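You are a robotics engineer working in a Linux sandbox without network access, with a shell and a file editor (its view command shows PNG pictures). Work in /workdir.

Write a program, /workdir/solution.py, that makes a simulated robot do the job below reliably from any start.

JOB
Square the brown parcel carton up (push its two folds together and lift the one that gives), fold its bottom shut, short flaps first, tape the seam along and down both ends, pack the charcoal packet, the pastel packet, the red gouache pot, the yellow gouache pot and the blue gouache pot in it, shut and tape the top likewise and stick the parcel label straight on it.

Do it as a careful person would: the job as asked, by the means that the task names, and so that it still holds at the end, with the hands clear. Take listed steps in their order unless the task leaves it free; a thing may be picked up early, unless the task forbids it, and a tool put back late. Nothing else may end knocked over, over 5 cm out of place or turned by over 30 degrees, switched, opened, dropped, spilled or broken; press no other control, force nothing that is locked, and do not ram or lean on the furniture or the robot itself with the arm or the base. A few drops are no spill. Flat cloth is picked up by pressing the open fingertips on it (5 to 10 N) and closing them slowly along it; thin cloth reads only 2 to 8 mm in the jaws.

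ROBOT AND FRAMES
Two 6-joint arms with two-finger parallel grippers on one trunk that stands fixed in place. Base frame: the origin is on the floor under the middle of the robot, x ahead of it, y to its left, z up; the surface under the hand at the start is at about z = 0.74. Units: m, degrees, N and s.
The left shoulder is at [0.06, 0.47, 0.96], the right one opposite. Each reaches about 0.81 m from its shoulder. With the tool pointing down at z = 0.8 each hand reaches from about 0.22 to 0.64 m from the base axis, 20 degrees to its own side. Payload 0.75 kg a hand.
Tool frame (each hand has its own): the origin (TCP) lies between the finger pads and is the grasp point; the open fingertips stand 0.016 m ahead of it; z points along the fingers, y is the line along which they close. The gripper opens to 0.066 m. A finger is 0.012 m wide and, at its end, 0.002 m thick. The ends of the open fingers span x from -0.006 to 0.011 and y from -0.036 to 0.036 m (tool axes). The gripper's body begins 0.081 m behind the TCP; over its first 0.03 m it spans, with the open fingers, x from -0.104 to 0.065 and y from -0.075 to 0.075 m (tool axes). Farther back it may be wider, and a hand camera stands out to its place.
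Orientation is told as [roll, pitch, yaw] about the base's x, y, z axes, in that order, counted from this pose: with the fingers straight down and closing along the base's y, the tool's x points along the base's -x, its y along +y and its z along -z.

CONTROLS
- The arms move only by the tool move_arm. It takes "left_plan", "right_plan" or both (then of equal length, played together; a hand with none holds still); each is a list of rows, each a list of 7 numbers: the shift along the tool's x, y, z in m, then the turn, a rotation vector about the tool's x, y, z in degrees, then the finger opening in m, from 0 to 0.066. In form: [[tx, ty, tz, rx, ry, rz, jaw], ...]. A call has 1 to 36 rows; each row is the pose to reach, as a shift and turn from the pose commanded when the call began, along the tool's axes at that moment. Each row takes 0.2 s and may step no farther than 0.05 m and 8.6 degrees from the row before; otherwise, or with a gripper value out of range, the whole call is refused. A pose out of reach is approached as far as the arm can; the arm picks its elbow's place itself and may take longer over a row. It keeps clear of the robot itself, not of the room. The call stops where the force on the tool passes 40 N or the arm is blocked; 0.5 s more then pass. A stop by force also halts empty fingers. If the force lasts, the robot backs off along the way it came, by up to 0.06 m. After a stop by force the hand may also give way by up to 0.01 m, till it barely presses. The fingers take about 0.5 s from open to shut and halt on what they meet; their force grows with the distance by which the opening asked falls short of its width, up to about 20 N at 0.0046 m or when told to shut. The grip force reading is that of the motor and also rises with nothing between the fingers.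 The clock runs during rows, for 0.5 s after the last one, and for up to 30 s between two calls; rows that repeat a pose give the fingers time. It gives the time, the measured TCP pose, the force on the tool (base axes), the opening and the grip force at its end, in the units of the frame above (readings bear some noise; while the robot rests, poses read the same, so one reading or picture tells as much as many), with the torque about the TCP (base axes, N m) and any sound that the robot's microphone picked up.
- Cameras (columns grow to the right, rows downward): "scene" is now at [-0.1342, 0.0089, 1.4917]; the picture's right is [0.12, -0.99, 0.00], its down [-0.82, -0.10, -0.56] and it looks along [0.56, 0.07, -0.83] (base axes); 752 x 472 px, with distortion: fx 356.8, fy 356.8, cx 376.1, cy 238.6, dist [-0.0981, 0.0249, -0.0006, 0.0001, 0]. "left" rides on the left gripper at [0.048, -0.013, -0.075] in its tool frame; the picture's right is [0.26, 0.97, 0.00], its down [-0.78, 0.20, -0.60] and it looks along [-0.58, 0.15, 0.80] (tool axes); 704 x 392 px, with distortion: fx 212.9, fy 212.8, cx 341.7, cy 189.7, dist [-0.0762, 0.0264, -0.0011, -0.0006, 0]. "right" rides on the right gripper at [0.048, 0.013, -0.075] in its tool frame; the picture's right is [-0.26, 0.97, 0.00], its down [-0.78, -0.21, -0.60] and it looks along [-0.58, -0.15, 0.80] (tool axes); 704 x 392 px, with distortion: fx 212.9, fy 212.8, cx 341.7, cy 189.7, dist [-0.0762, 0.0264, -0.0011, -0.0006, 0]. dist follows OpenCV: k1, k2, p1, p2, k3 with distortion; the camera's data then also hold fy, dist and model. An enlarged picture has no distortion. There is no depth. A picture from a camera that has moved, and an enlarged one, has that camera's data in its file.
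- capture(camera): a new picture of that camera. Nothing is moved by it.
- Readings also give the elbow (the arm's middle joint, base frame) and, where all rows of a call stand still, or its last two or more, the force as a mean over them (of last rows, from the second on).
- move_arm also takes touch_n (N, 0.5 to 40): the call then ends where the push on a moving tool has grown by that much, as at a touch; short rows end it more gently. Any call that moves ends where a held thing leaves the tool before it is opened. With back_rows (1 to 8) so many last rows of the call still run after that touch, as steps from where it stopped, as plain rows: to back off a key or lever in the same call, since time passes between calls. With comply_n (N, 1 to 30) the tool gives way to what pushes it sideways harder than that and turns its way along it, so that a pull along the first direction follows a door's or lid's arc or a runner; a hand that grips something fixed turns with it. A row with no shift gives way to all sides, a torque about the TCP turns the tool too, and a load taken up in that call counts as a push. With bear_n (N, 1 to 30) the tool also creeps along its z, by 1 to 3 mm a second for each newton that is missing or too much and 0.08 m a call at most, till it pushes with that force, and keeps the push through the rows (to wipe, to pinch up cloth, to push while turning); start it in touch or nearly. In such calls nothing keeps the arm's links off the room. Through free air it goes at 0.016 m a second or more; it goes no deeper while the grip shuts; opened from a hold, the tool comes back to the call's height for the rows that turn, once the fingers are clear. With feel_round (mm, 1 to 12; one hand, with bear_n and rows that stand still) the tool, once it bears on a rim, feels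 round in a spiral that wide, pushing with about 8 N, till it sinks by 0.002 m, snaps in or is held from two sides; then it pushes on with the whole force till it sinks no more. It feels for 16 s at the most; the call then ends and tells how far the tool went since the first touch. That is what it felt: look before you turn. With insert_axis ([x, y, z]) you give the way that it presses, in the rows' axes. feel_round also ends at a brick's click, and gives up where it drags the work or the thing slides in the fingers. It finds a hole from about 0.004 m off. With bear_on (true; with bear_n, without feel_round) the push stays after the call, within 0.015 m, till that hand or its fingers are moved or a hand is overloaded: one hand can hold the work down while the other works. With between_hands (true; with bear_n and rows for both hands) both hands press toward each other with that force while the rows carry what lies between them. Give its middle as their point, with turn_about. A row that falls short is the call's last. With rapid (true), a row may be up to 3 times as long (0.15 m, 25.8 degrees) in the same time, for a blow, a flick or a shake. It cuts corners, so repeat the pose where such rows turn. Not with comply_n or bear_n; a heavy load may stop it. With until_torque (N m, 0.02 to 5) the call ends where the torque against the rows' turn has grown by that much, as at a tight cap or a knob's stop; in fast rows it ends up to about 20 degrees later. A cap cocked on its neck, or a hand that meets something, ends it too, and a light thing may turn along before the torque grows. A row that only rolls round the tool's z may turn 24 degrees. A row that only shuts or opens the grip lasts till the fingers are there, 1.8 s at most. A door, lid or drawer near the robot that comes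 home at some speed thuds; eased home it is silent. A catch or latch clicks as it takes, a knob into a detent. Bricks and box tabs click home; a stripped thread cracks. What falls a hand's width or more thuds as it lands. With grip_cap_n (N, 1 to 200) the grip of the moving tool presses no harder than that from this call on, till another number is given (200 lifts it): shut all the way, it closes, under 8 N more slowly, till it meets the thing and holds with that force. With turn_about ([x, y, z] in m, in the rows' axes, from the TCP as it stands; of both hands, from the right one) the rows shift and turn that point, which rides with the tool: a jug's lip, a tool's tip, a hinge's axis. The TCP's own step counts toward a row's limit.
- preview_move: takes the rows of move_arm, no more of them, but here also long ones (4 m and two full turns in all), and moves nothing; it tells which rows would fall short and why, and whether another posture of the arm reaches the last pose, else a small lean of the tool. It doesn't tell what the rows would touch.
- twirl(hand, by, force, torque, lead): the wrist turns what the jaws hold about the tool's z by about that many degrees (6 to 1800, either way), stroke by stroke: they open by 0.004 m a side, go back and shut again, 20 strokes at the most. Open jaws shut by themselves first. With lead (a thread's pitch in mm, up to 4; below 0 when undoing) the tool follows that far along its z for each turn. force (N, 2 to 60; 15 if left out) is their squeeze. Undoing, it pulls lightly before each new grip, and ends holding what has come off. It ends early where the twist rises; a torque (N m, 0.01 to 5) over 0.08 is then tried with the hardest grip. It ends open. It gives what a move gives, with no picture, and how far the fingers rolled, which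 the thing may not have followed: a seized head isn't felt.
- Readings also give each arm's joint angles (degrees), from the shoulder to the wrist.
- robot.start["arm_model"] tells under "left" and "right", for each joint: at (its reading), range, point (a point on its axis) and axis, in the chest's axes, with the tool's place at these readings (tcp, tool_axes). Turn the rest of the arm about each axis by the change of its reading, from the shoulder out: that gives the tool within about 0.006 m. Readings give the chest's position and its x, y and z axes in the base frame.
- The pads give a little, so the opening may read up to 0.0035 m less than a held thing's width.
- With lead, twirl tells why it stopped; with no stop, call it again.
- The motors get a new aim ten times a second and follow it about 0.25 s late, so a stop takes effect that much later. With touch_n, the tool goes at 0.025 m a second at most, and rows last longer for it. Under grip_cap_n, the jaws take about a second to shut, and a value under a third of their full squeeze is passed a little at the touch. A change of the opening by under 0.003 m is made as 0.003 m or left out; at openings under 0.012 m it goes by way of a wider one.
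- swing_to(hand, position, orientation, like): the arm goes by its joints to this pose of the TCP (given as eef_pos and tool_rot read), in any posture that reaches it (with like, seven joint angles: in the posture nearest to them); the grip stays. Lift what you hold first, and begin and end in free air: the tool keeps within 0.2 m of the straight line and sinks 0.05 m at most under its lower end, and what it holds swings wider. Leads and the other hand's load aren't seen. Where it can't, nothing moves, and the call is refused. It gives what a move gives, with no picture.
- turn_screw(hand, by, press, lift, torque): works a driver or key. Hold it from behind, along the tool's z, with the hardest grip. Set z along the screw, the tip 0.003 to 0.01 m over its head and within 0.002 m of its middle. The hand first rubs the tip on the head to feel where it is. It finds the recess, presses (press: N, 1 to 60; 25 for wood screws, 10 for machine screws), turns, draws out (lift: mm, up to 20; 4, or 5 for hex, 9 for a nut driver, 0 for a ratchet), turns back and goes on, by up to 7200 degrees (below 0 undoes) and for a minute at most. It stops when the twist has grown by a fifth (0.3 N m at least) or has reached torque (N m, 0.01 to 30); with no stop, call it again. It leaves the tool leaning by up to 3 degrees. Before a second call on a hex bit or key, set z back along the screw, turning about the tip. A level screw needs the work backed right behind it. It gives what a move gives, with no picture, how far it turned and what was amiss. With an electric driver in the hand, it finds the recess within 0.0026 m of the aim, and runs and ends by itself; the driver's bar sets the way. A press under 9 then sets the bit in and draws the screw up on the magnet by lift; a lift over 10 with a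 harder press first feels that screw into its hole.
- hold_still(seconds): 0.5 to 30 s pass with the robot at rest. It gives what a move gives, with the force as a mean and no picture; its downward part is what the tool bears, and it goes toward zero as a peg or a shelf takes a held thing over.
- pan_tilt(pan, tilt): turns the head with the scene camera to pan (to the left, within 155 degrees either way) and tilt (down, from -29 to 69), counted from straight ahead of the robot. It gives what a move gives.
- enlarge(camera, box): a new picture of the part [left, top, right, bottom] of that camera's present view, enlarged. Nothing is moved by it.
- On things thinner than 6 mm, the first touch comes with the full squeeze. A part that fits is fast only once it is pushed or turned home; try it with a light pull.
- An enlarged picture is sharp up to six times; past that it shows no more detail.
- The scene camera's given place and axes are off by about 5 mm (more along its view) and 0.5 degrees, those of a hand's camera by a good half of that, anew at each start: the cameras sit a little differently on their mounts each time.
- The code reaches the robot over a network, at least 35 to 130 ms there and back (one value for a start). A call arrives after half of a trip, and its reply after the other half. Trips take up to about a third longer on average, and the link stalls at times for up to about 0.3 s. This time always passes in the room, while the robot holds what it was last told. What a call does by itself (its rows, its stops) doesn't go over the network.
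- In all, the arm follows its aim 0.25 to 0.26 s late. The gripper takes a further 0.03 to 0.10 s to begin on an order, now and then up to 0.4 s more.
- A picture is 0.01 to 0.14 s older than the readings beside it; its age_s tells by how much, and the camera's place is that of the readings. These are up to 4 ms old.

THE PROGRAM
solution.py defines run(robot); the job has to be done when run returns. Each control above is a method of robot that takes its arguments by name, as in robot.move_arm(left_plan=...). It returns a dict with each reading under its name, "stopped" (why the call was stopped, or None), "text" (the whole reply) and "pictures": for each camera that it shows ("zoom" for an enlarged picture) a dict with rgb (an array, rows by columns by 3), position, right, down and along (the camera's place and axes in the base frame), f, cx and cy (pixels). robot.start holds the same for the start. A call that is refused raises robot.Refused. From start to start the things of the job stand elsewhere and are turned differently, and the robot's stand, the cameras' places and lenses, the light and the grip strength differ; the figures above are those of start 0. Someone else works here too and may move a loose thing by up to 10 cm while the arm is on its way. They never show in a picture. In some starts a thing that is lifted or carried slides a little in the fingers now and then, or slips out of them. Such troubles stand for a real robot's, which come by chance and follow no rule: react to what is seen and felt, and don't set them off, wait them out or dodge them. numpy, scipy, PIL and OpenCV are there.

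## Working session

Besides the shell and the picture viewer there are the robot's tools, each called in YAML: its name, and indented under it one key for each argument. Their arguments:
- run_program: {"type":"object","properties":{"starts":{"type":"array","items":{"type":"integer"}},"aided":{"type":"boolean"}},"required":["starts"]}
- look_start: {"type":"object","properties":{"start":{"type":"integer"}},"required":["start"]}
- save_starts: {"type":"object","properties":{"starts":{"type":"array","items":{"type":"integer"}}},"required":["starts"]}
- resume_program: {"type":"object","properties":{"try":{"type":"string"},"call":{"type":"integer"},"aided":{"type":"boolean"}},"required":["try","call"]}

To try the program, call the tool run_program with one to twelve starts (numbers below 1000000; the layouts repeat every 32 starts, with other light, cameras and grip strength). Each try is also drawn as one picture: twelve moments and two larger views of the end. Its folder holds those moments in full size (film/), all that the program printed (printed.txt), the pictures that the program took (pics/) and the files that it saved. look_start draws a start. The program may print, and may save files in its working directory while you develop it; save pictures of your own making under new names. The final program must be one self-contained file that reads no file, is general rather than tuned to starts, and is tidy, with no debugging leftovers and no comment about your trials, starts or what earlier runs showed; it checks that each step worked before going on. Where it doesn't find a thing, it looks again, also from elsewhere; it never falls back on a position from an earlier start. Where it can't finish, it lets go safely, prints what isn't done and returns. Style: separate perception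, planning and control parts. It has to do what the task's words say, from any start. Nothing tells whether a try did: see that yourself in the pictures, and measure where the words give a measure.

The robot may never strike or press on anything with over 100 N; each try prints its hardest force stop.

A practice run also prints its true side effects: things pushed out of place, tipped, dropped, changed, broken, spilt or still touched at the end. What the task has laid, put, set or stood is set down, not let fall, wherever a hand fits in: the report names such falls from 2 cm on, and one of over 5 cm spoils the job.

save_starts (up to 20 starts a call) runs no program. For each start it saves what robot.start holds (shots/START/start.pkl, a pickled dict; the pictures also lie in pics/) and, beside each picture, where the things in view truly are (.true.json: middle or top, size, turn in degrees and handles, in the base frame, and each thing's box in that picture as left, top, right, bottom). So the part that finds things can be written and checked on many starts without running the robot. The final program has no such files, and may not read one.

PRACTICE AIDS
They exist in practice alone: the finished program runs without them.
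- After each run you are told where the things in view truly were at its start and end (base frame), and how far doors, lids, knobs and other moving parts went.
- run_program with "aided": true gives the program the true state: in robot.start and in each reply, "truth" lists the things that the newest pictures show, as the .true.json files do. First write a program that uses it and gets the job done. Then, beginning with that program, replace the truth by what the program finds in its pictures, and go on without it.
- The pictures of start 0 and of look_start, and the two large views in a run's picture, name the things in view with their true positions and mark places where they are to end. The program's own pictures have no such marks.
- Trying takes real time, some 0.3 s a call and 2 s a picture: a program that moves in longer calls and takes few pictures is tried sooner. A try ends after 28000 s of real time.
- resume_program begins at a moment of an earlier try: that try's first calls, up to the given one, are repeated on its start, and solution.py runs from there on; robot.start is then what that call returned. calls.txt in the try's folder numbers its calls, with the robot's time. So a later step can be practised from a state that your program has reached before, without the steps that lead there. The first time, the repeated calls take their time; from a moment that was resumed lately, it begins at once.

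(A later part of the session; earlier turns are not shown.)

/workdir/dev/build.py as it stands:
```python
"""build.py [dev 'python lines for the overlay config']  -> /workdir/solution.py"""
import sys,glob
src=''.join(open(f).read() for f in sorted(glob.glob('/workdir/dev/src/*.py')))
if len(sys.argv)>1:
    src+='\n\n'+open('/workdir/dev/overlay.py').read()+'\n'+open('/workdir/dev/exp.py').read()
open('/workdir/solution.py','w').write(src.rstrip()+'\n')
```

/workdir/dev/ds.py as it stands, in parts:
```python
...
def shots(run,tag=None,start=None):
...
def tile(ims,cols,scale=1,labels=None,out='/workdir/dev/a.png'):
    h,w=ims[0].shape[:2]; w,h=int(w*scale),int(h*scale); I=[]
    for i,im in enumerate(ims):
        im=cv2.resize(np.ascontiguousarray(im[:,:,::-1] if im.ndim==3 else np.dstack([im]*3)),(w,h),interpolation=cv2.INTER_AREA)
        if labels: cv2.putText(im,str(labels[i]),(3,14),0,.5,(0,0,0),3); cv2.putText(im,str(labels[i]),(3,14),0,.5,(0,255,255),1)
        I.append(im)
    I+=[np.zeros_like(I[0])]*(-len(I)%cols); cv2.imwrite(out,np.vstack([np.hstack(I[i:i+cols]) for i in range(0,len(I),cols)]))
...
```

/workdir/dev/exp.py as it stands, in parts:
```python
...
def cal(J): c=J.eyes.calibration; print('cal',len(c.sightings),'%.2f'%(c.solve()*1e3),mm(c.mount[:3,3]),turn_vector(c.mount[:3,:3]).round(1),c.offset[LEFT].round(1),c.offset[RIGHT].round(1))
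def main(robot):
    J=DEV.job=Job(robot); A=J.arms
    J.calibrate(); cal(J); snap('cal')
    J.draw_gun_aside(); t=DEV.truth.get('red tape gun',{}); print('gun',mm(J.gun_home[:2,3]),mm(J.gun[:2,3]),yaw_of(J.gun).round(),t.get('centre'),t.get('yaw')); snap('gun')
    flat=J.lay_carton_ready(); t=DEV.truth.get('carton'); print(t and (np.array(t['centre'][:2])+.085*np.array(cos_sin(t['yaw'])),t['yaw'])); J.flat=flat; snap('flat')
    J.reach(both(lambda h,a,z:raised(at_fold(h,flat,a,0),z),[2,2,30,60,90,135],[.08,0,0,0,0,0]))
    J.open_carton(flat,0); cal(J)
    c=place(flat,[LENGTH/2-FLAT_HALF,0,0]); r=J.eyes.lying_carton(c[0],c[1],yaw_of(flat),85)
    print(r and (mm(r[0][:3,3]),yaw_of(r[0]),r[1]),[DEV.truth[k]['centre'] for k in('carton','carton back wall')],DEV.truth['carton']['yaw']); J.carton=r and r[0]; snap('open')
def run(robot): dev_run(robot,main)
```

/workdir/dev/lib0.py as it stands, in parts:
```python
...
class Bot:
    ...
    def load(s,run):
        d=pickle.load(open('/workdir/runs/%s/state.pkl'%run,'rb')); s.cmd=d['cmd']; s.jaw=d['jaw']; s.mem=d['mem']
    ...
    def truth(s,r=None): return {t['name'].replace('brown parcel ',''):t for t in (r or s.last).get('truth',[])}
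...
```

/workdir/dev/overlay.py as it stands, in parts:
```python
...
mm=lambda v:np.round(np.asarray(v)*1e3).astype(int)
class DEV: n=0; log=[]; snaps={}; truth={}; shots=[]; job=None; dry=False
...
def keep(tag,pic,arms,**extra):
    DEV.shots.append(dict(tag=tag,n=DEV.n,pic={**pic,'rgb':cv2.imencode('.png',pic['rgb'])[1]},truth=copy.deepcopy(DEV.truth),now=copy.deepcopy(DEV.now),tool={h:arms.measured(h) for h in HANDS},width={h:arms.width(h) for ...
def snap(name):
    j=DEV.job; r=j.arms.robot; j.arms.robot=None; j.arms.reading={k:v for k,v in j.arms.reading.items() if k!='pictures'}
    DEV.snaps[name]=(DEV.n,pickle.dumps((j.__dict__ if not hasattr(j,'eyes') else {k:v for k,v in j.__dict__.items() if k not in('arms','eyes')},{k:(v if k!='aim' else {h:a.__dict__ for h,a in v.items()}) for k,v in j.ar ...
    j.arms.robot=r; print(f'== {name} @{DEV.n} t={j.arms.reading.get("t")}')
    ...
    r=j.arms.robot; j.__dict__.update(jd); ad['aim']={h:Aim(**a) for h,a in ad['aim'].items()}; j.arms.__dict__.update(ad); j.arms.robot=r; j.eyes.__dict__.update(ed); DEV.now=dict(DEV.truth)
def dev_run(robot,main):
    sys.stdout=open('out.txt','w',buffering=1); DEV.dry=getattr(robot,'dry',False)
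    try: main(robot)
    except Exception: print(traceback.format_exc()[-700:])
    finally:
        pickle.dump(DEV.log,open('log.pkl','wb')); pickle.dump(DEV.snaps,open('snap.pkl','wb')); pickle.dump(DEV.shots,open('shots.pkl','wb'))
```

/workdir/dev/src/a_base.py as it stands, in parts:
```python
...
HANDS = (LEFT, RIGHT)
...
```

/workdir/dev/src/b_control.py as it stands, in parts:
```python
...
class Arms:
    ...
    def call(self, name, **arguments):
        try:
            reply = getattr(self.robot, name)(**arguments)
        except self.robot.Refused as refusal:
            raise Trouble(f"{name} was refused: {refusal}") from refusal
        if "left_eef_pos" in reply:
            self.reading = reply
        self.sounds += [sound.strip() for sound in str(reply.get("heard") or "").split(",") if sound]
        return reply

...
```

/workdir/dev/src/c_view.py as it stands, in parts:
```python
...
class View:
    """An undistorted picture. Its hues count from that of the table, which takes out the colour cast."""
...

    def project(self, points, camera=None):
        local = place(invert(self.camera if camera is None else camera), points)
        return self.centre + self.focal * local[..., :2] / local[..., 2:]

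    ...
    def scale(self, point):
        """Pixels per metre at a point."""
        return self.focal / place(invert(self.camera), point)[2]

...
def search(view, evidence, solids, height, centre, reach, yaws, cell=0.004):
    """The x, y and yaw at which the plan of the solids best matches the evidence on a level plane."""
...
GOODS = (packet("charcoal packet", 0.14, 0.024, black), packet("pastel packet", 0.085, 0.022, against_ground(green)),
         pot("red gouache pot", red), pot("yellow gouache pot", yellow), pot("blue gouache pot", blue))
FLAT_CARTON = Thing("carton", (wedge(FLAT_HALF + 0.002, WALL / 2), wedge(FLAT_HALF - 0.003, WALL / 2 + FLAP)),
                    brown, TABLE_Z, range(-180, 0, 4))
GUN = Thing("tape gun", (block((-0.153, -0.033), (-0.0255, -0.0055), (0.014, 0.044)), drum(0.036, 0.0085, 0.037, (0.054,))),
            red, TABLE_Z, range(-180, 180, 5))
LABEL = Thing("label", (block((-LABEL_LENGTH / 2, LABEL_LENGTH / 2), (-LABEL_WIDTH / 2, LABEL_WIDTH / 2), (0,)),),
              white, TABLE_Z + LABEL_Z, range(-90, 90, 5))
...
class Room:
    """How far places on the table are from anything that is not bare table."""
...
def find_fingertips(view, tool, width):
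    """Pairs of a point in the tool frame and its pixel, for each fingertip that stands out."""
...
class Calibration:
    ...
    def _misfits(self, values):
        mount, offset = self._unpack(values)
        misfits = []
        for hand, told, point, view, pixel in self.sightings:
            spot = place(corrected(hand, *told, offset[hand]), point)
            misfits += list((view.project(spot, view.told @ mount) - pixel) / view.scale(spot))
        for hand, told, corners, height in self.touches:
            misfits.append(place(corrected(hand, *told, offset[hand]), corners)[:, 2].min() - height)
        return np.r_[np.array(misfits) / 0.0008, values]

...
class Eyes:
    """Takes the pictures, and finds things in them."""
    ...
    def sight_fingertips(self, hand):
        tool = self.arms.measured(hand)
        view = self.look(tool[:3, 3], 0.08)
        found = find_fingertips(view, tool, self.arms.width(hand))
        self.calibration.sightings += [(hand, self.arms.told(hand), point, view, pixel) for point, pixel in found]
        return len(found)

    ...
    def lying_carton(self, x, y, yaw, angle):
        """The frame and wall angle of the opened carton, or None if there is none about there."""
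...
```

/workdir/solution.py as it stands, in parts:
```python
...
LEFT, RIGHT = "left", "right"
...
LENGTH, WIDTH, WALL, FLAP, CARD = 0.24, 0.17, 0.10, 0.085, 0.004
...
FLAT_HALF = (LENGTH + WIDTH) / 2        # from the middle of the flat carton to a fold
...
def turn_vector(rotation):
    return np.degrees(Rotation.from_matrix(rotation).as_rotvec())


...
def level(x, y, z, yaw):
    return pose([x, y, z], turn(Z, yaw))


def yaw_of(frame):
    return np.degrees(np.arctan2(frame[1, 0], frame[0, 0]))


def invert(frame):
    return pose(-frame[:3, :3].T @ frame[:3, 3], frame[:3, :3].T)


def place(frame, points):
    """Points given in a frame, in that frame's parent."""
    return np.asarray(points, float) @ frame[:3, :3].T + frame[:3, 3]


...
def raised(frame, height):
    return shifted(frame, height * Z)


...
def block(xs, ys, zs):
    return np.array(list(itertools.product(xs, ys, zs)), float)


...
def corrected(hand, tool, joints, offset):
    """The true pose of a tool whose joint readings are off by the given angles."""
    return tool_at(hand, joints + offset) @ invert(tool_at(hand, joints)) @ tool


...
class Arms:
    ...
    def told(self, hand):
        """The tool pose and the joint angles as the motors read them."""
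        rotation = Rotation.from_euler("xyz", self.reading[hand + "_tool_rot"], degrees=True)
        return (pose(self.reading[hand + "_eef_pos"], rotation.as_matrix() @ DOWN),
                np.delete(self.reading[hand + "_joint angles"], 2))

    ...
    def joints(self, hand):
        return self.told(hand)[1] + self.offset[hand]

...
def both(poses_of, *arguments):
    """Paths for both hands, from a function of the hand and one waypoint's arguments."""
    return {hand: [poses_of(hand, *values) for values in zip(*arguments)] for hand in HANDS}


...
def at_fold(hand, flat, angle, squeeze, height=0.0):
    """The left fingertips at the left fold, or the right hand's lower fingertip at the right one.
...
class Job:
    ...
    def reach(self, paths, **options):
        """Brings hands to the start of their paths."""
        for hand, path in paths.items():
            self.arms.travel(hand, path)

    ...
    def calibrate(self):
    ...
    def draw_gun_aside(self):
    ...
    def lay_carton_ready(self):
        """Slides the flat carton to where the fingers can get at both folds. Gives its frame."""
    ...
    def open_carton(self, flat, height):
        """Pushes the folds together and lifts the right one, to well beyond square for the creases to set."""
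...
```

```bash
cd /workdir && cat > dev/out.sh <<'E'
#!/bin/bash
# out.sh [regex]: out.txt of every start of the newest run
cd /workdir; N=${N:-$(ls runs | grep -E '^[0-9]' | sort -n | tail -1 | cut -c1-3)}
for d in runs/${N}_*; do echo "#### $d"; grep -E "${1:-.}" $d/out.txt | cut -c1-${W:-170} | tail -${T:-60}; done
E
chmod +x dev/out.sh; T=5 dev/out.sh; cat > /tmp/b.py <<'E'
exec(open('/workdir/dev/ds.py').read())
S=shots(45,None,1); print([s['tag'] for s in S][-3:]); ims=[]
for s in S[1:17]:
    v=View(s['pic'],table_hue=s['hue']); h=min(HANDS,key=lambda h:s['tool'][h][2,3] if abs(s['tool'][h][1,3])<.3 else 9); im=s['pic']['rgb'].copy()
    for p,px in find_fingertips(v,s['tool'][h],s['width'][h]): cv2.circle(im,tuple(px.astype(int)),6,(255,0,0),2)
    ims.append(im)
tile(ims,6,.33)
E
python3 /tmp/b.py
```

```text
#### runs/045_start1
cal 32 0.30 [3 2 1] [ 0.  -0.1 -0.4] [ 1.   0.3 -0.1 -2.6  0.3 -0.3] [ 1.6  0.5 -0.4 -3.4 -0.1 -0.1]
t__ if not hasattr(j,'eyes') else {k:v for k,v in j.__dict__.items() if k not in('arms','eyes')},{k:(v if k!='aim' else {h:a.__dict__ for h,a in v.items()}) for k,v in j.
                           ~~~~~~~~~~~~^^^^^^^^^^^^^^^^^^^^^^^^^^^^^^^^^^^^^^^^^^^^^^^^^^^^^^^^^^^^^^^^^^^^^^^^^^^^^^^^^^^^^^^^^^^^^^^^^^^^^^^^^^^^^^^^^^^^^^^^^^^^^^^^^^^
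_pickle.PicklingError: Can't pickle <class '<run_path>.Calibration'>: import of module '<run_path>' failed
#### runs/045_start5
cal 32 0.27 [ 0 -3 -6] [-0.   0.3  0.2] [ 1.5  0.   0.2 -3.1 -2.8 -0.3] [-0.9 -0.  -0.1  1.5 -0.1 -1.1]
t__ if not hasattr(j,'eyes') else {k:v for k,v in j.__dict__.items() if k not in('arms','eyes')},{k:(v if k!='aim' else {h:a.__dict__ for h,a in v.items()}) for k,v in j.
                           ~~~~~~~~~~~~^^^^^^^^^^^^^^^^^^^^^^^^^^^^^^^^^^^^^^^^^^^^^^^^^^^^^^^^^^^^^^^^^^^^^^^^^^^^^^^^^^^^^^^^^^^^^^^^^^^^^^^^^^^^^^^^^^^^^^^^^^^^^^^^^^^
_pickle.PicklingError: Can't pickle <class '<run_path>.Calibration'>: import of module '<run_path>' failed
#### runs/045_start6
cal 32 0.31 [3 7 2] [-0.2 -0.4 -0.4] [-0.8 -0.1  0.2 -0.3  3.1 -1. ] [ 1.5  0.1 -0.1 -1.2 -1.4  2.3]
t__ if not hasattr(j,'eyes') else {k:v for k,v in j.__dict__.items() if k not in('arms','eyes')},{k:(v if k!='aim' else {h:a.__dict__ for h,a in v.items()}) for k,v in j.
                           ~~~~~~~~~~~~^^^^^^^^^^^^^^^^^^^^^^^^^^^^^^^^^^^^^^^^^^^^^^^^^^^^^^^^^^^^^^^^^^^^^^^^^^^^^^^^^^^^^^^^^^^^^^^^^^^^^^^^^^^^^^^^^^^^^^^^^^^^^^^^^^^
_pickle.PicklingError: Can't pickle <class '<run_path>.Calibration'>: import of module '<run_path>' failed
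#### runs/045_start9
cal 32 0.27 [ 3 -4  8] [-0.7 -1.1 -0. ] [-1.3 -0.1  0.2  2.2  0.3 -0.2] [ 1.7  0.1  0.6 -2.9 -3.3 -0.4]
t__ if not hasattr(j,'eyes') else {k:v for k,v in j.__dict__.items() if k not in('arms','eyes')},{k:(v if k!='aim' else {h:a.__dict__ for h,a in v.items()}) for k,v in j.
                           ~~~~~~~~~~~~^^^^^^^^^^^^^^^^^^^^^^^^^^^^^^^^^^^^^^^^^^^^^^^^^^^^^^^^^^^^^^^^^^^^^^^^^^^^^^^^^^^^^^^^^^^^^^^^^^^^^^^^^^^^^^^^^^^^^^^^^^^^^^^^^^^
_pickle.PicklingError: Can't pickle <class '<run_path>.Calibration'>: import of module '<run_path>' failed
['sight_fingertips', 'sight_fingertips', 'sight_fingertips']
```

View /workdir/dev/a.png

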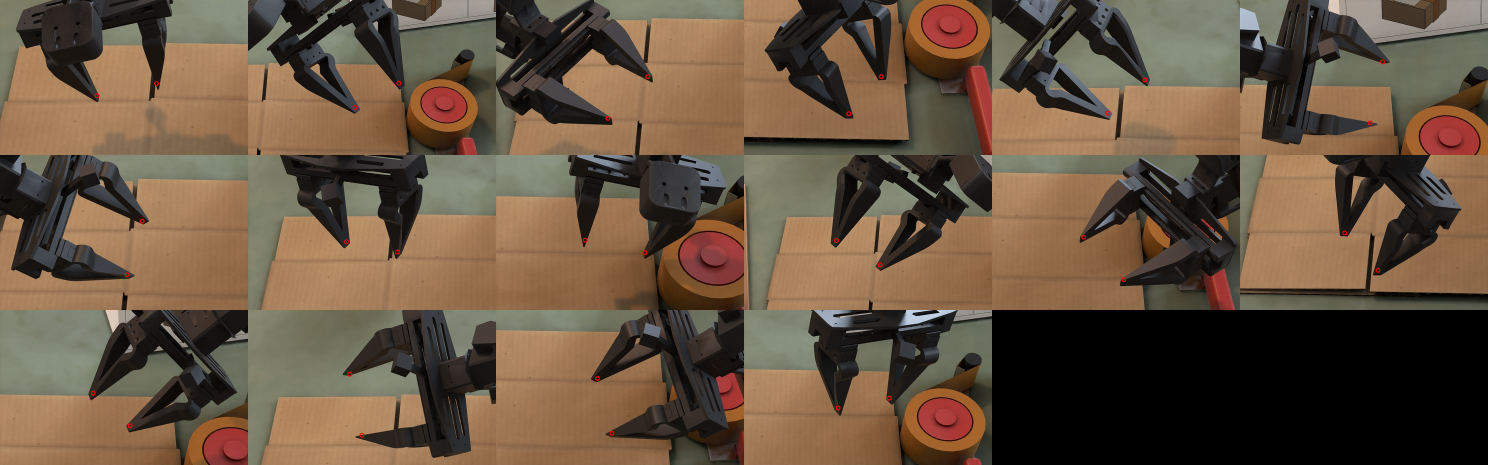

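```bash
cd /workdir && python3 - <<'E'
s=open('dev/src/c_view.py').read()
s=s.replace('''        for hand, told, point, view, pixel in self.sightings:
            spot = place(corrected(hand, *told, offset[hand]), point)
            misfits += list((view.project(spot, view.told @ mount) - pixel) / view.scale(spot))
''','''        for hand, told, point, camera, slope in self.sightings:
            spot = place(invert(camera @ mount) @ corrected(hand, *told, offset[hand]), point)
            misfits += list(spot[:2] - slope * spot[2])
''')
s=s.replace('''        self.calibration.sightings += [(hand, self.arms.told(hand), point, view, pixel) for point, pixel in found]
''','''        self.calibration.sightings += [(hand, self.arms.told(hand), point, view.told, (pixel - view.centre) / view.focal)
                                       for point, pixel in found]
''')
s=s.replace('''    def project(self, points, camera=None):
        local = place(invert(self.camera if camera is None else camera), points)''','''    def project(self, points):
        local = place(invert(self.camera), points)''')
open('dev/src/c_view.py','w').write(s)
s=open('dev/overlay.py').read()
i=s.index('def snap('); j=s.index('def dev_run')
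s=s[:i]+'''import io
class _P(pickle.Pickler):
    def persistent_id(s,o):
        if o is DEV.robot: return '@robot'
        if isinstance(o,Thing): return '#'+o.name
        if isinstance(o,type) and globals().get(o.__name__) is o and o.__module__==__name__: return o.__name__
class _U(pickle.Unpickler):
    def persistent_load(s,k): return DEV.robot if k=='@robot' else [t for t in GOODS+(GUN,LABEL,FLAT_CARTON) if t.name==k[1:]][0] if k[0]=='#' else globals()[k]
def _dumps(o):
    import copyreg
    def red(x): return (object.__new__,(type(x),),x.__dict__)
    f=io.BytesIO(); p=_P(f); p.dispatch_table={c:red for c in globals().values() if isinstance(c,type) and c.__module__==__name__ and not issubclass(c,Exception)}; p.dump(o); return f.getvalue()
def snap(name):
    j=DEV.job; j.arms.reading={k:v for k,v in j.arms.reading.items() if k!='pictures'}
    DEV.snaps[name]=(DEV.n,_dumps((j,DEV.truth))); print(f'== {name} @{DEV.n} t={j.arms.reading.get("t")}')
def restore(run,name,start='*'):
    if DEV.dry and start=='*' and not glob.glob('/workdir/runs/%03d_*/snap.pkl'%run): return None
    DEV.snaps=pickle.load(open(sorted(glob.glob('/workdir/runs/%03d_start%s/snap.pkl'%(run,start)))[0],'rb')); DEV.n,blob=DEV.snaps[name]
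    DEV.job,DEV.truth=_U(io.BytesIO(blob)).load(); DEV.now=dict(DEV.truth); return DEV.job
_look=Eyes.look
def _dlook(s,point,radius,*a,**k):
    c=s.arms.call
    def cc(name,**kw):
        r=c(name,**kw)
        if 'zoom' in r.get('pictures',{}): keep(sys._getframe(3).f_code.co_name,r['pictures']['zoom'],s.arms,mount=s.calibration.mount,hue=s.table_hue,q={h:s.arms.joints(h) for h in HANDS})
        return r
    s.arms.call=cc
    try: return _look(s,point,radius,*a,**k)
    finally: del s.arms.call
Eyes.look=_dlook
def cal(J): c=J.eyes.calibration; print('cal',len(c.sightings),len(c.touches)//3,mm(c.mount[:3,3]),turn_vector(c.mount[:3,:3]).round(1),c.offset[LEFT].round(1),c.offset[RIGHT].round(1))
def tru(name):
    t=DEV.truth.get(name); return t and '%s %s y%s t%s'%(name,mm(t.get('centre',t.get('top'))),t.get('yaw'),t.get('tilt'))
def fr(F): return 'None' if F is None else '%s y%.0f'%(mm(F[:3,3]),yaw_of(F))
'''+s[j:]
s=s.replace("DEV.dry=getattr(robot,'dry',False)","DEV.dry=getattr(robot,'dry',False); DEV.robot=robot")
s=s.replace("print(traceback.format_exc()[-700:])","print(' < '.join('%s:%d'%(f.name,f.lineno) for f in traceback.extract_tb(sys.exc_info()[2])[::-1][:7]),'\\nERROR',repr(sys.exc_info()[1])[:300])")
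s=s.replace("    finally:\n        pickle.dump(DEV.log","    finally:\n        if not DEV.dry and getattr(DEV,'away',True): robot.pan_tilt(pan=150,tilt=0)\n        pickle.dump(DEV.log")
open('dev/overlay.py','w').write(s)
e=open('dev/exp.py').read()
e=e[e.index('def main'):]
open('dev/exp.py','w').write('''def main(robot):
    J=DEV.job=Job(robot); A=J.arms
    J.calibrate(); cal(J); snap('cal')
    J.draw_gun_aside(); print('gun',fr(J.gun_home),fr(J.gun),tru('red tape gun')); snap('gun')
    flat=J.lay_carton_ready(); print(tru('carton')); J.flat=flat; snap('flat')
    J.reach(both(lambda h,a,z:raised(at_fold(h,flat,a,0),z),[2,2,30,60,90,135],[.08,0,0,0,0,0]))
    J.open_carton(flat,0); cal(J)
    c=place(flat,[LENGTH/2-FLAT_HALF,0,0]); r=J.eyes.lying_carton(c[0],c[1],yaw_of(flat),85)
    print(r and (fr(r[0]),r[1]),tru('carton'),tru('carton back wall')); J.carton=r and r[0]; snap('open')
def run(robot): dev_run(robot,main)
''')
E
cat > dev/dry.py <<'E'
"""offline kinematic dry run of solution.py: perception returns what is expected; warns of jumps, stretched arms, table/deck/hand-hand contact"""
import sys,os,pickle,re,traceback,numpy as np
sys.path.insert(0,'/workdir'); os.makedirs('/tmp/dry',exist_ok=True); os.chdir('/tmp/dry'); sys.dont_write_bytecode=True
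import solution as S
from scipy.spatial import ConvexHull
class Fake:
    dry=True
    class Refused(Exception): pass
    start=pickle.load(open('/workdir/shots/3/start.pkl','rb'))
    def __getattr__(s,name):
        def f(**kw):
            if name in('capture','enlarge'): p=s.start['pictures']; return dict(stopped=None,pictures={**p,'zoom':p['scene']})
            for k in('left_plan','right_plan'):
                if k in kw: assert len(kw[k])<=36; W.t+=.2*len(kw[k])/(1+('left_plan' in kw and 'right_plan' in kw))
            W.t+=.6+kw.get('seconds',0); return dict(stopped=None)
        return f
class W: t=0; seen=set(); world={}; width={}
A=S.Arms
A.measured=(lambda o:lambda s,h:s.aim[h].wanted if hasattr(s,'aim') else o(s,h))(A.measured)
A.joints=(lambda o:lambda s,h:s.aim[h].joints if hasattr(s,'aim') else o(s,h))(A.joints)
A.feel_down=lambda s,*a,**k:False
S.Eyes.sight_fingertips=lambda s,h:2; S.Eyes.update_calibration=lambda s:0
S.refine=lambda v,e,f,start,steps:np.array(start,float); S.agreement=lambda *a:(1,1,0)
S.Room.around=lambda s,p:.02
def caller(): return [f for f in traceback.extract_stack() if f.filename.endswith('solution.py')]
S.locate=lambda v,t,near,reach:S.level(*near,t.foot,-90 if t is S.FLAT_CARTON else 0)
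A.width=(lambda o:lambda s,h:o(s,h) if not hasattr(s,'jaw') else s.jaw[h] or {'gun':.022,'ite':.043,'goo':.043,'lab':.0005}.get(next((k for f in caller()[::-1] for k in('gun','ite','goo','lab') if k in f.name),0),.004))(A.width)
if os.path.exists('/workdir/dev/dry_patch.py'): exec(open('/workdir/dev/dry_patch.py').read())
def warn(kind,msg):
    w=[f for f in caller() if f.name not in('_send','move','follow','glide','travel','reach','run','dev_run','park')][-1]
    if (kind,w.lineno) not in W.seen: W.seen.add((kind,w.lineno)); print(f'   ! {msg} in {w.name}:{w.lineno}')
BODY=[S.block((-.03,.03),(-.075,.075),(-.16,-.081)),S.block((-.104,0),(-.025,.025),(-.12,-.081)),S.block((0,.065),(-.02,.02),(-.11,-.07))]
def cloud(T): return np.vstack([S.place(T,b) for b in BODY])
_send=A._send
def send(s,aims,opt):
    for h,a in aims.items():
        Q=np.array([x.joints for x in a]); j=abs(np.diff(Q,axis=0)).max()
        if j>22: warn('j'+h,f'{h} jump {j:.0f}')
        if Q[:,2].min()<50: warn('q'+h,f'{h} q3min {Q[:,2].min():.0f}')
        P=np.vstack([cloud(x.wanted) for x in a])
        if P[:,2].min()<.765: warn('t'+h,f'{h} body z {P[:,2].min():.3f}')
        if P[P[:,0]<.19,2].min(initial=1)<.845: warn('d'+h,f'{h} over deck z {P[P[:,0]<.19,2].min():.3f}')
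    n=max(map(len,aims.values())); g=9
    for i in range(n):
        T=[aims[h][min(i,len(aims[h])-1)].wanted if h in aims else s.aim[h].wanted for h in S.HANDS]
        if np.linalg.norm(T[0][:3,3]-T[1][:3,3])<.4:
            for a,b in((0,1),(1,0)):
                P=S.place(S.invert(T[b]),np.vstack([S.place(T[a],(x[:,None]*w+x[None]*(1-w)).reshape(-1,3)) for x in BODY for w in(.5,.25)]))
                for B in BODY: g=min(g,np.linalg.norm(np.maximum(np.maximum(B.min(0)-P,P-B.max(0)),0),axis=1).min())
    if g<.02: warn('h',f'hands {g*1e3:.0f} mm apart')
    return _send(s,aims,opt)
A._send=send
S.show=S.angles=lambda *a,**k:None
S.run(Fake()); sys.stdout=sys.__stdout__; print(''.join(l for l in open('out.txt') if re.search(sys.argv[1] if sys.argv[1:] else '!|ERROR|<|==',l)),'t',round(W.t))
E
cat > dev/dry_patch.py <<'E'
E
python3 dev/build.py dev; python3 dev/dry.py
```

```text
== cal @26 t=0.0
   ! right over deck z 0.844 in draw_gun_aside:1110
   ! right over deck z 0.844 in grip:415
   ! right over deck z 0.844 in let_go_of_gun:1124
== gun @38 t=0.0
== flat @48 t=0.0
   ! left body z 0.764 in open_carton:1177
== open @66 t=0.0
 t 176
```

run_program:
  starts: [1,5,6]
  aided: true

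```text
start 1: the program ran to its end; ended at 200 s after 92 calls; force stops 0; side effects: none; picture: runs/046_start1/film.png
truly, at the start (base frame, m): brown parcel carton middle [0.402, 0.136, 0.742], turned -91.0 degrees; charcoal packet middle [0.321, 0.366, 0.76], turned 102.0 degrees; brown parcel carton inside top [0.358, 0.137, 0.828], turned -91.0 degrees; pastel packet middle [0.404, 0.384, 0.759], turned 102.0 degrees; red gouache pot middle [0.556, 0.462, 0.774], turned 102.0 degrees; yellow gouache pot middle [0.575, 0.374, 0.774], turned 102.0 degrees; blue gouache pot middle [0.492, 0.403, 0.774], turned 102.0 degrees; parcel label middle [0.46, -0.404, 0.815], turned -91.0 degrees; brown parcel carton back wall middle [0.4, -0.034, 0.752], turned to 178.0 degrees (shut 90.0, open 0.0); brown parcel carton back bottom flap middle [0.306, -0.032, 0.752], turned to 0.0 degrees (shut 90.0, open 0.0); brown parcel carton back top flap middle [0.493, -0.035, 0.752], turned to 0.0 degrees (shut 90.0, open 0.0); brown parcel carton front bottom flap middle [0.308, 0.138, 0.742], turned to 0.0 degrees (shut 90.0, open 0.0); brown parcel carton left bottom flap middle [0.313, 0.173, 0.749], turned to 0.0 degrees (shut 90.0, open 0.0); brown parcel carton left wall middle [0.403, 0.171, 0.749], turned to 2.0 degrees (shut 90.0, open 0.0); red tape gun middle [0.376, -0.222, 0.769], turned 3.0 degrees; brown parcel carton front top flap middle [0.496, 0.135, 0.742], turned to 0.0 degrees (shut 90.0, open 0.0)
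truly, at the end (base frame, m): brown parcel carton middle [0.485, 0.001, 0.742], turned -89.0 degrees; charcoal packet middle [0.321, 0.366, 0.76], turned 102.0 degrees; brown parcel carton inside top [0.44, 0.0, 0.828], turned -89.0 degrees; pastel packet middle [0.404, 0.384, 0.759], turned 102.0 degrees; red gouache pot middle [0.556, 0.462, 0.774], turned 102.0 degrees; yellow gouache pot middle [0.575, 0.374, 0.774], turned 102.0 degrees; blue gouache pot middle [0.492, 0.403, 0.774], turned 102.0 degrees; parcel label middle [0.46, -0.404, 0.815], turned -91.0 degrees; brown parcel carton back wall middle [0.485, -0.033, 0.912], turned to 101.4 degrees (shut 90.0, open 0.0); brown parcel carton back top flap middle [0.579, -0.032, 0.912], turned to -0.1 degrees (shut 90.0, open 0.0); brown parcel carton back bottom flap middle [0.391, -0.034, 0.912], turned to 0.4 degrees (shut 90.0, open 0.0); brown parcel carton right wall middle [0.486, -0.138, 0.827], turned to 78.6 degrees (shut 90.0, open 0.0); parcel goods board middle [0.444, 0.392, 0.744], turned 102.0 degrees; brown parcel carton left wall middle [0.484, 0.106, 0.827], turned to 78.6 degrees (shut 90.0, open 0.0); brown parcel carton right top flap middle [0.576, -0.137, 0.826], turned to 0.0 degrees (shut 90.0, open 0.0); brown parcel carton right bottom flap middle [0.396, -0.139, 0.826], turned to 0.0 degrees (shut 90.0, open 0.0)
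truly, parts that move: brown parcel carton back wall turns from 90 (shut) to 0 (open) degrees: 178 at the start, 45 to 178 on the way, 101.4 at the end; brown parcel carton back bottom flap turns from 90 (shut) to 0 (open) degrees: 0 at the start, 0 to 0.4 on the way, 0.4 at the end; brown parcel carton back top flap turns from 90 (shut) to 0 (open) degrees: 0 at the start, -0.6 to 0 on the way, -0.1 at the end; brown parcel carton front bottom flap turns from 90 (shut) to 0 (open) degrees: 0 at the start, 0 to 0 on the way, 0 at the end; brown parcel carton left bottom flap turns from 90 (shut) to 0 (open) degrees: 0 at the start, 0 to 0 on the way, -0 at the end; brown parcel carton left wall turns from 90 (shut) to 0 (open) degrees: 2 at the start, 2 to 135 on the way, 78.6 at the end; brown parcel carton front top flap turns from 90 (shut) to 0 (open) degrees: 0 at the start, 0 to 0.1 on the way, 0.1 at the end; brown parcel carton left top flap turns from 90 (shut) to 0 (open) degrees: 0 at the start, 0 to 0 on the way, -0 at the end

start 5: the program ran to its end; ended at 203 s after 87 calls; force stops 0; side effects: none; picture: runs/046_start5/film.png
truly, at the start (base frame, m): charcoal packet middle [0.528, 0.525, 0.76], turned -59.0 degrees; brown parcel carton inside top [0.344, 0.167, 0.828], turned -107.0 degrees; pastel packet middle [0.456, 0.481, 0.759], turned -59.0 degrees; red gouache pot middle [0.338, 0.357, 0.774], turned -59.0 degrees; yellow gouache pot middle [0.291, 0.434, 0.774], turned -59.0 degrees; blue gouache pot middle [0.379, 0.434, 0.774], turned -59.0 degrees; parcel label middle [0.418, -0.401, 0.815], turned -92.0 degrees; brown parcel carton back bottom flap middle [0.248, 0.018, 0.752], turned to 0.0 degrees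 (shut 90.0, open 0.0); brown parcel carton back wall middle [0.338, -0.009, 0.752], turned to 178.0 degrees (shut 90.0, open 0.0); brown parcel carton back top flap middle [0.428, -0.036, 0.752], turned to 0.0 degrees (shut 90.0, open 0.0); brown parcel carton front bottom flap middle [0.297, 0.181, 0.742], turned to 0.0 degrees (shut 90.0, open 0.0); brown parcel carton left bottom flap middle [0.311, 0.213, 0.749], turned to 0.0 degrees (shut 90.0, open 0.0); brown parcel carton left wall middle [0.397, 0.187, 0.749], turned to 2.0 degrees (shut 90.0, open 0.0); brown parcel carton front top flap middle [0.477, 0.127, 0.742], turned to 0.0 degrees (shut 90.0, open 0.0); brown parcel carton left top flap middle [0.483, 0.161, 0.749], turned to 0.0 degrees (shut 90.0, open 0.0); parcel goods board middle [0.421, 0.46, 0.744], turned -59.0 degrees
truly, at the end (base frame, m): brown parcel carton middle [0.472, 0.115, 0.742], turned -90.0 degrees; charcoal packet middle [0.528, 0.525, 0.76], turned -59.0 degrees; brown parcel carton inside top [0.427, 0.115, 0.828], turned -90.0 degrees; pastel packet middle [0.456, 0.481, 0.759], turned -59.0 degrees; red gouache pot middle [0.338, 0.357, 0.774], turned -59.0 degrees; yellow gouache pot middle [0.291, 0.434, 0.774], turned -59.0 degrees; blue gouache pot middle [0.379, 0.434, 0.774], turned -59.0 degrees; parcel label middle [0.418, -0.401, 0.815], turned -92.0 degrees; brown parcel carton left wall middle [0.472, 0.21, 0.825], turned to 71.8 degrees (shut 90.0, open 0.0); brown parcel carton left top flap middle [0.562, 0.21, 0.825], turned to 0.0 degrees (shut 90.0, open 0.0); brown parcel carton left bottom flap middle [0.382, 0.211, 0.825], turned to 0.0 degrees (shut 90.0, open 0.0); brown parcel carton back wall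 middle [0.472, 0.062, 0.907], turned to 108.2 degrees (shut 90.0, open 0.0); brown parcel carton right wall middle [0.471, -0.033, 0.824], turned to 71.8 degrees (shut 90.0, open 0.0); brown parcel carton back top flap middle [0.566, 0.062, 0.907], turned to 0.0 degrees (shut 90.0, open 0.0); brown parcel carton back bottom flap middle [0.378, 0.062, 0.907], turned to 0.0 degrees (shut 90.0, open 0.0); brown parcel carton right top flap middle [0.561, -0.034, 0.824], turned to -0.0 degrees (shut 90.0, open 0.0)
truly, parts that move: brown parcel carton back bottom flap turns from 90 (shut) to 0 (open) degrees: 0 at the start, 0 to 0 on the way, 0 at the end; brown parcel carton back wall turns from 90 (shut) to 0 (open) degrees: 178 at the start, 45 to 178 on the way, 108.2 at the end; brown parcel carton back top flap turns from 90 (shut) to 0 (open) degrees: 0 at the start, 0 to 0 on the way, 0 at the end; brown parcel carton front bottom flap turns from 90 (shut) to 0 (open) degrees: 0 at the start, 0 to 0.4 on the way, 0.4 at the end; brown parcel carton left bottom flap turns from 90 (shut) to 0 (open) degrees: 0 at the start, 0 to 0 on the way, 0 at the end; brown parcel carton left wall turns from 90 (shut) to 0 (open) degrees: 2 at the start, 2 to 135 on the way, 71.8 at the end; brown parcel carton front top flap turns from 90 (shut) to 0 (open) degrees: 0 at the start, 0 to 0.2 on the way, 0.1 at the end; brown parcel carton left top flap turns from 90 (shut) to 0 (open) degrees: 0 at the start, 0 to 0 on the way, 0 at the end

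start 6: the program ran to its end; ended at 202 s after 94 calls; force stops 0; side effects: none; picture: runs/046_start6/film.png
truly, at the start (base frame, m): brown parcel carton middle [0.37, 0.084, 0.742], turned -67.0 degrees; charcoal packet middle [0.494, 0.353, 0.76], turned -87.0 degrees; brown parcel carton inside top [0.329, 0.067, 0.828], turned -67.0 degrees; pastel packet middle [0.409, 0.348, 0.759], turned -87.0 degrees; red gouache pot middle [0.246, 0.295, 0.774], turned -87.0 degrees; yellow gouache pot middle [0.242, 0.385, 0.774], turned -87.0 degrees; blue gouache pot middle [0.319, 0.344, 0.774], turned -87.0 degrees; parcel label middle [0.413, -0.478, 0.815], turned -77.0 degrees; brown parcel carton back bottom flap middle [0.351, -0.109, 0.752], turned to 0.0 degrees (shut 90.0, open 0.0); brown parcel carton front bottom flap middle [0.284, 0.047, 0.742], turned to 0.0 degrees (shut 90.0, open 0.0); brown parcel carton back wall middle [0.437, -0.072, 0.752], turned to 178.0 degrees (shut 90.0, open 0.0); brown parcel carton left bottom flap middle [0.273, 0.081, 0.749], turned to 0.0 degrees (shut 90.0, open 0.0); brown parcel carton left wall middle [0.356, 0.117, 0.749], turned to 2.0 degrees (shut 90.0, open 0.0); brown parcel carton back top flap middle [0.523, -0.035, 0.752], turned to 0.0 degrees (shut 90.0, open 0.0); brown parcel carton front top flap middle [0.456, 0.121, 0.742], turned to 0.0 degrees (shut 90.0, open 0.0); brown parcel carton left top flap middle [0.439, 0.152, 0.749], turned to 0.0 degrees (shut 90.0, open 0.0)
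truly, at the end (base frame, m): brown parcel carton middle [0.472, 0.105, 0.742], turned -90.0 degrees; charcoal packet middle [0.494, 0.353, 0.76], turned -87.0 degrees; brown parcel carton inside top [0.427, 0.105, 0.828], turned -90.0 degrees; pastel packet middle [0.409, 0.348, 0.759], turned -87.0 degrees; red gouache pot middle [0.246, 0.295, 0.774], turned -87.0 degrees; yellow gouache pot middle [0.242, 0.385, 0.774], turned -87.0 degrees; blue gouache pot middle [0.319, 0.344, 0.774], turned -87.0 degrees; parcel label middle [0.413, -0.478, 0.815], turned -77.0 degrees; brown parcel carton left wall middle [0.472, 0.2, 0.825], turned to 71.7 degrees (shut 90.0, open 0.0); brown parcel carton left top flap middle [0.562, 0.199, 0.825], turned to 0.3 degrees (shut 90.0, open 0.0); brown parcel carton left bottom flap middle [0.382, 0.2, 0.825], turned to 0.0 degrees (shut 90.0, open 0.0); brown parcel carton back wall middle [0.472, 0.051, 0.907], turned to 108.3 degrees (shut 90.0, open 0.0); brown parcel carton right wall middle [0.472, -0.044, 0.824], turned to 71.7 degrees (shut 90.0, open 0.0); brown parcel carton back top flap middle [0.566, 0.051, 0.907], turned to 0.0 degrees (shut 90.0, open 0.0); brown parcel carton back bottom flap middle [0.378, 0.052, 0.907], turned to 0.0 degrees (shut 90.0, open 0.0); brown parcel carton right top flap middle [0.562, -0.044, 0.824], turned to 0.0 degrees (shut 90.0, open 0.0)
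truly, parts that move: brown parcel carton back bottom flap turns from 90 (shut) to 0 (open) degrees: 0 at the start, 0 to 0 on the way, 0 at the end; brown parcel carton front bottom flap turns from 90 (shut) to 0 (open) degrees: 0 at the start, 0 to 0 on the way, 0 at the end; brown parcel carton back wall turns from 90 (shut) to 0 (open) degrees: 178 at the start, 45 to 178 on the way, 108.3 at the end; brown parcel carton left bottom flap turns from 90 (shut) to 0 (open) degrees: 0 at the start, 0 to 0 on the way, 0 at the end; brown parcel carton left wall turns from 90 (shut) to 0 (open) degrees: 2 at the start, 2 to 135 on the way, 71.7 at the end; brown parcel carton back top flap turns from 90 (shut) to 0 (open) degrees: 0 at the start, 0 to 0 on the way, 0 at the end; brown parcel carton front top flap turns from 90 (shut) to 0 (open) degrees: 0 at the start, 0 to 0.3 on the way, 0.3 at the end; brown parcel carton left top flap turns from 90 (shut) to 0 (open) degrees: 0 at the start, 0 to 0.3 on the way, 0.3 at the end
```

```bash
cd /workdir && dev/out.sh
```

```text
#### runs/046_start1
cal 32 0 [3 1 0] [-0.1 -0.1 -0.4] [ 0.9  0.3 -0.1 -2.6  0.4 -0.4] [ 1.5  0.5 -0.5 -3.4 -0.1 -0.2]
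== cal @42 t=76.7
gun [ 377 -221  740] y5 [ 335 -285  740] y6 red tape gun [ 334 -283  769] y6.0 t0
== gun @54 t=102.0
[61] pressed l p[402 180 768] e[ 1 -2  6] w66 | r p[397 -75 771] e[-1  1  9] w66
[62] dragged l p[485 149 767] e[0 0 5] w66 | r p[ 484 -103  771] e[-1  6  9] w66
flat [482  24] -89.5 goal [485  20] -90.0
carton [482 108 742] y-90.0 t0
== flat @64 t=118.8
[78] beside l p[481 239 760] e[1 1 1] w66 | r p[ 486 -157  774] e[-1 -1  1] w66
[80] beside l p[480 240 760] e[-1  1  0] w66 | r p[ 487 -155  772] e[ 0  1 -1] w66
[82] beside l p[479 238 759] e[-1  0 -1] w66 | r p[ 487 -156  773] e[0 0 0] w66
[83] pre l p[482 233 758] e[ 2 10 -2] w66 | r p[ 491 -151  773] e[  5 -10   0] w66
   T bw=178 lw=2
[84] th24 l p[483 234 759] e[ 2 10 -3] w66 | r p[ 494 -146  832] e[  8 -16  -6] w66
   T bw=163 lw=16
[85] th46 l p[483 237 759] e[ 2  9 -6] w66 | r p[ 494 -114  896] e[  8 -12   2] w66
   T bw=135 lw=44
[86] th68 l p[482 239 765] e[ 2  4 -2] w66 | r p[492 -60 939] e[ 6 -5  8] w66
   T bw=107 lw=72
[87] th90 l p[480 241 766] e[ 0  0 -3] w66 | r p[489   4 951] e[ 4 -3  7] w66
   T bw=84 lw=95
[88] over l p[483 180 924] e[ 3  6 -6] w66 | r p[493 -13 950] e[ 7 -8  0] w66
   T bw=45 lw=135
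   T bw=101 lw=78
cal 32 2 [3 1 0] [-0.  -0.1 -0.4] [ 0.9  0.2 -0.1 -2.6  0.4 -0.4] [ 1.6  0.3 -0.4 -3.4 -0.1 -0.2]
('[485 -14 827] y-90', np.float64(78.77673533189054)) carton [485   1 742] y-89.0 t0 carton back wall [485 -33 912] yNone tNone
== open @92 t=199.8
#### runs/046_start5
cal 32 0 [ 0 -4 -6] [-0.   0.3  0.2] [ 1.5 -0.1  0.3 -3.  -2.8 -0.6] [-0.9 -0.  -0.1  1.5 -0.1 -1. ]
== cal @42 t=77.2
gun [ 424 -254  740] y-1 [ 335 -285  740] y6 red tape gun [ 330 -282  769] y7.0 t0
== gun @54 t=104.2
[61] pressed l p[407 193 769] e[ 2 -2  7] w66 | r p[331 -51 771] e[1 0 9] w66
[62] dragged l p[485 148 768] e[ 0 -1  6] w66 | r p[ 484 -103  772] e[-1  6 10] w66
flat [480  22] -91.2 goal [485  20] -90.0
carton [387 154 742] y-107.0 t0
== flat @64 t=126.6
[77] beside l p[485 237 760] e[0 0 0] w66 | r p[ 479 -159  773] e[ 0 -1  0] w66
[78] pre l p[487 234 758] e[ 3 11 -2] w66 | r p[ 485 -154  771] e[  6 -11  -1] w66
   T bw=178 lw=2
[79] th24 l p[487 237 758] e[ 3 14 -4] w66 | r p[ 489 -150  831] e[  9 -17  -7] w66
   T bw=178 lw=2
[80] th46 l p[488 236 759] e[ 3 10 -6] w66 | r p[ 488 -113  898] e[  8 -10   4] w66
   T bw=133 lw=46
[81] th68 l p[487 238 767] e[ 2  5 -1] w66 | r p[487 -59 939] e[ 5 -3  8] w66
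   T bw=106 lw=73
[82] th90 l p[485 241 768] e[ 0  2 -1] w66 | r p[485   3 950] e[ 2 -2  6] w66
   T bw=84 lw=95
[83] over l p[485 177 926] e[ 2  6 -4] w66 | r p[486 -10 951] e[ 3 -3  1] w66
   T bw=45 lw=135
   T bw=108 lw=71
cal 32 2 [ 0 -4 -6] [-0.   0.3  0.2] [ 1.6 -0.1  0.3 -3.  -2.8 -0.6] [-0.9 -0.  -0.1  1.5 -0.1 -1. ]
('[477  88 824] y-91', np.float64(70.97803378338045)) carton [472 115 742] y-90.0 t0 carton back wall [472  62 907] yNone tNone
== open @87 t=203.4
#### runs/046_start6
cal 32 0 [3 7 3] [-0.1 -0.3 -0.4] [-0.7 -0.1  0.1 -0.3  3.  -1.3] [ 1.4  0.1 -0.  -1.2 -1.5  2.1]
== cal @42 t=77.7
gun [ 363 -281  740] y-0 [ 335 -290  740] y6 red tape gun [ 335 -292  769] y4.0 t0
== gun @54 t=102.1
[61] pressed l p[352 134 768] e[1 0 6] w65 | r p[ 450 -105  771] e[1 0 9] w66
[62] dragged l p[473 144 769] e[-2 -5  7] w66 | r p[ 478 -107  771] e[3 2 9] w66
flat [462  20] -86.9 goal [475  20] -90.0
[68] pressed l p[455 147 769] e[ 1 -2  7] w66 | r p[ 472 -108  771] e[3 1 9] w66
[69] dragged l p[475 147 768] e[ 0 -2  6] w66 | r p[ 477 -107  771] e[2 2 9] w66
flat [472  21] -89.4 goal [475  20] -90.0
carton [477 100 742] y-91.0 t0
== flat @71 t=126.7
[84] beside l p[469 235 760] e[-1 -1  0] w66 | r p[ 477 -159  774] e[-1  0  1] w66
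[85] pre l p[474 232 759] e[ 3 11 -1] w66 | r p[ 481 -155  772] e[  4 -11   0] w66
   T bw=178 lw=2
[86] th24 l p[474 233 759] e[ 3 12 -3] w66 | r p[ 482 -145  835] e[  5 -12  -3] w66
   T bw=157 lw=22
[87] th46 l p[473 235 759] e[ 3 10 -6] w66 | r p[ 483 -114  898] e[ 7 -9  4] w66
   T bw=133 lw=46
[88] th68 l p[473 237 766] e[ 2  5 -2] w66 | r p[480 -61 939] e[ 4 -4  7] w65
   T bw=107 lw=72
[89] th90 l p[471 239 768] e[1 2 0] w66 | r p[477   3 950] e[ 2 -1  6] w65
   T bw=83 lw=96
[90] over l p[472 175 925] e[ 1  5 -5] w66 | r p[479 -12 952] e[ 3 -3  2] w66
   T bw=45 lw=135
   T bw=108 lw=71
cal 32 2 [3 7 3] [-0.1 -0.4 -0.4] [-0.8  0.1  0.  -0.3  3.  -1.3] [ 1.5  0.   0.1 -1.2 -1.5  2.2]
('[467  86 825] y-90', np.float64(71.48401618393828)) carton [472 105 742] y-90.0 t0 carton back wall [472  51 907] yNone tNone
== open @94 t=202.0
```

```bash
cd /workdir && cat > dev/lg.py <<'E'
"""lg.py run start from to [names]: truth per call"""
import sys,pickle,numpy as np
r,s,a,b=map(int,sys.argv[1:5]); keys=sys.argv[5:] or ['carton']
for n,name,kw,rp,w in pickle.load(open('/workdir/runs/%03d_start%d/log.pkl'%(r,s),'rb')):
    if a<=n<=b:
        T={t['name'].replace('brown parcel ',''):t for t in rp.get('truth',[])}
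        f=lambda t:'%s%s'%((np.array(t.get('centre',t.get('top')))*1e3).round().astype(int),' '.join('%s%s'%(k[0],t[k]) for k in('yaw','tilt','now') if k in t))
        print(n,name[:4],' | '.join(f(T[k]) if k in T else '-' for k in keys),*[(np.array(rp[h+'_eef_pos'])*1e3).round().astype(int) for h in('left','right') if h+'_eef_pos' in rp],rp.get('heard') or '')
E
python3 dev/lg.py 46 1 88 92 carton 'carton left wall'; python3 dev/lg.py 46 5 83 86 carton 'carton left wall'; tail -7 runs/046_start1/calls.txt; ls runs/046_start1/film
```

```text
88 move [488  55 810]y-89.0 t35 | [485 170 963]n135.0 [493 185 931] [505 -22 959] 
89 hold [486  67 823]y-89.0 t42 | [484 161 990]n135.0 [494 181 941] [503 -22 963] 
90 move [485   1 742]y-89.0 t0 | [483 126 829]n92.6 [489 248 768] [493 -17 962] 
91 move [485   1 742]y-89.0 t0 | [484 106 827]n78.6 [486 295 920] [ 493  -79 1012] 
92 enla [485   1 742]y-89.0 t0 | [484 106 827]n78.6 
83 move - | [ 475  159 1007]n135.0 [491 183 939] [478  -6 947] 
84 hold - | [ 475  154 1015]n135.0 [492 181 947] [478  -8 950] 
85 move - | [472 225 840]n84.9 [489 248 772] [478 -12 948] 
86 move - | [472 210 825]n71.8 [486 296 923] [ 477  -72 1002] 
86 154.2 s move_arm
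87 157.1 s move_arm
88 161.2 s move_arm
89 191.8 s hold_still
90 196.2 s move_arm
91 199.8 s move_arm
92 199.8 s enlarge
00_0s.png
01_9s.png
02_23s.png
03_40s.png
04_57s.png
05_73s.png
06_97s.png
07_110s.png
08_125s.png
09_140s.png
10_157s.png
11_200s.png
```

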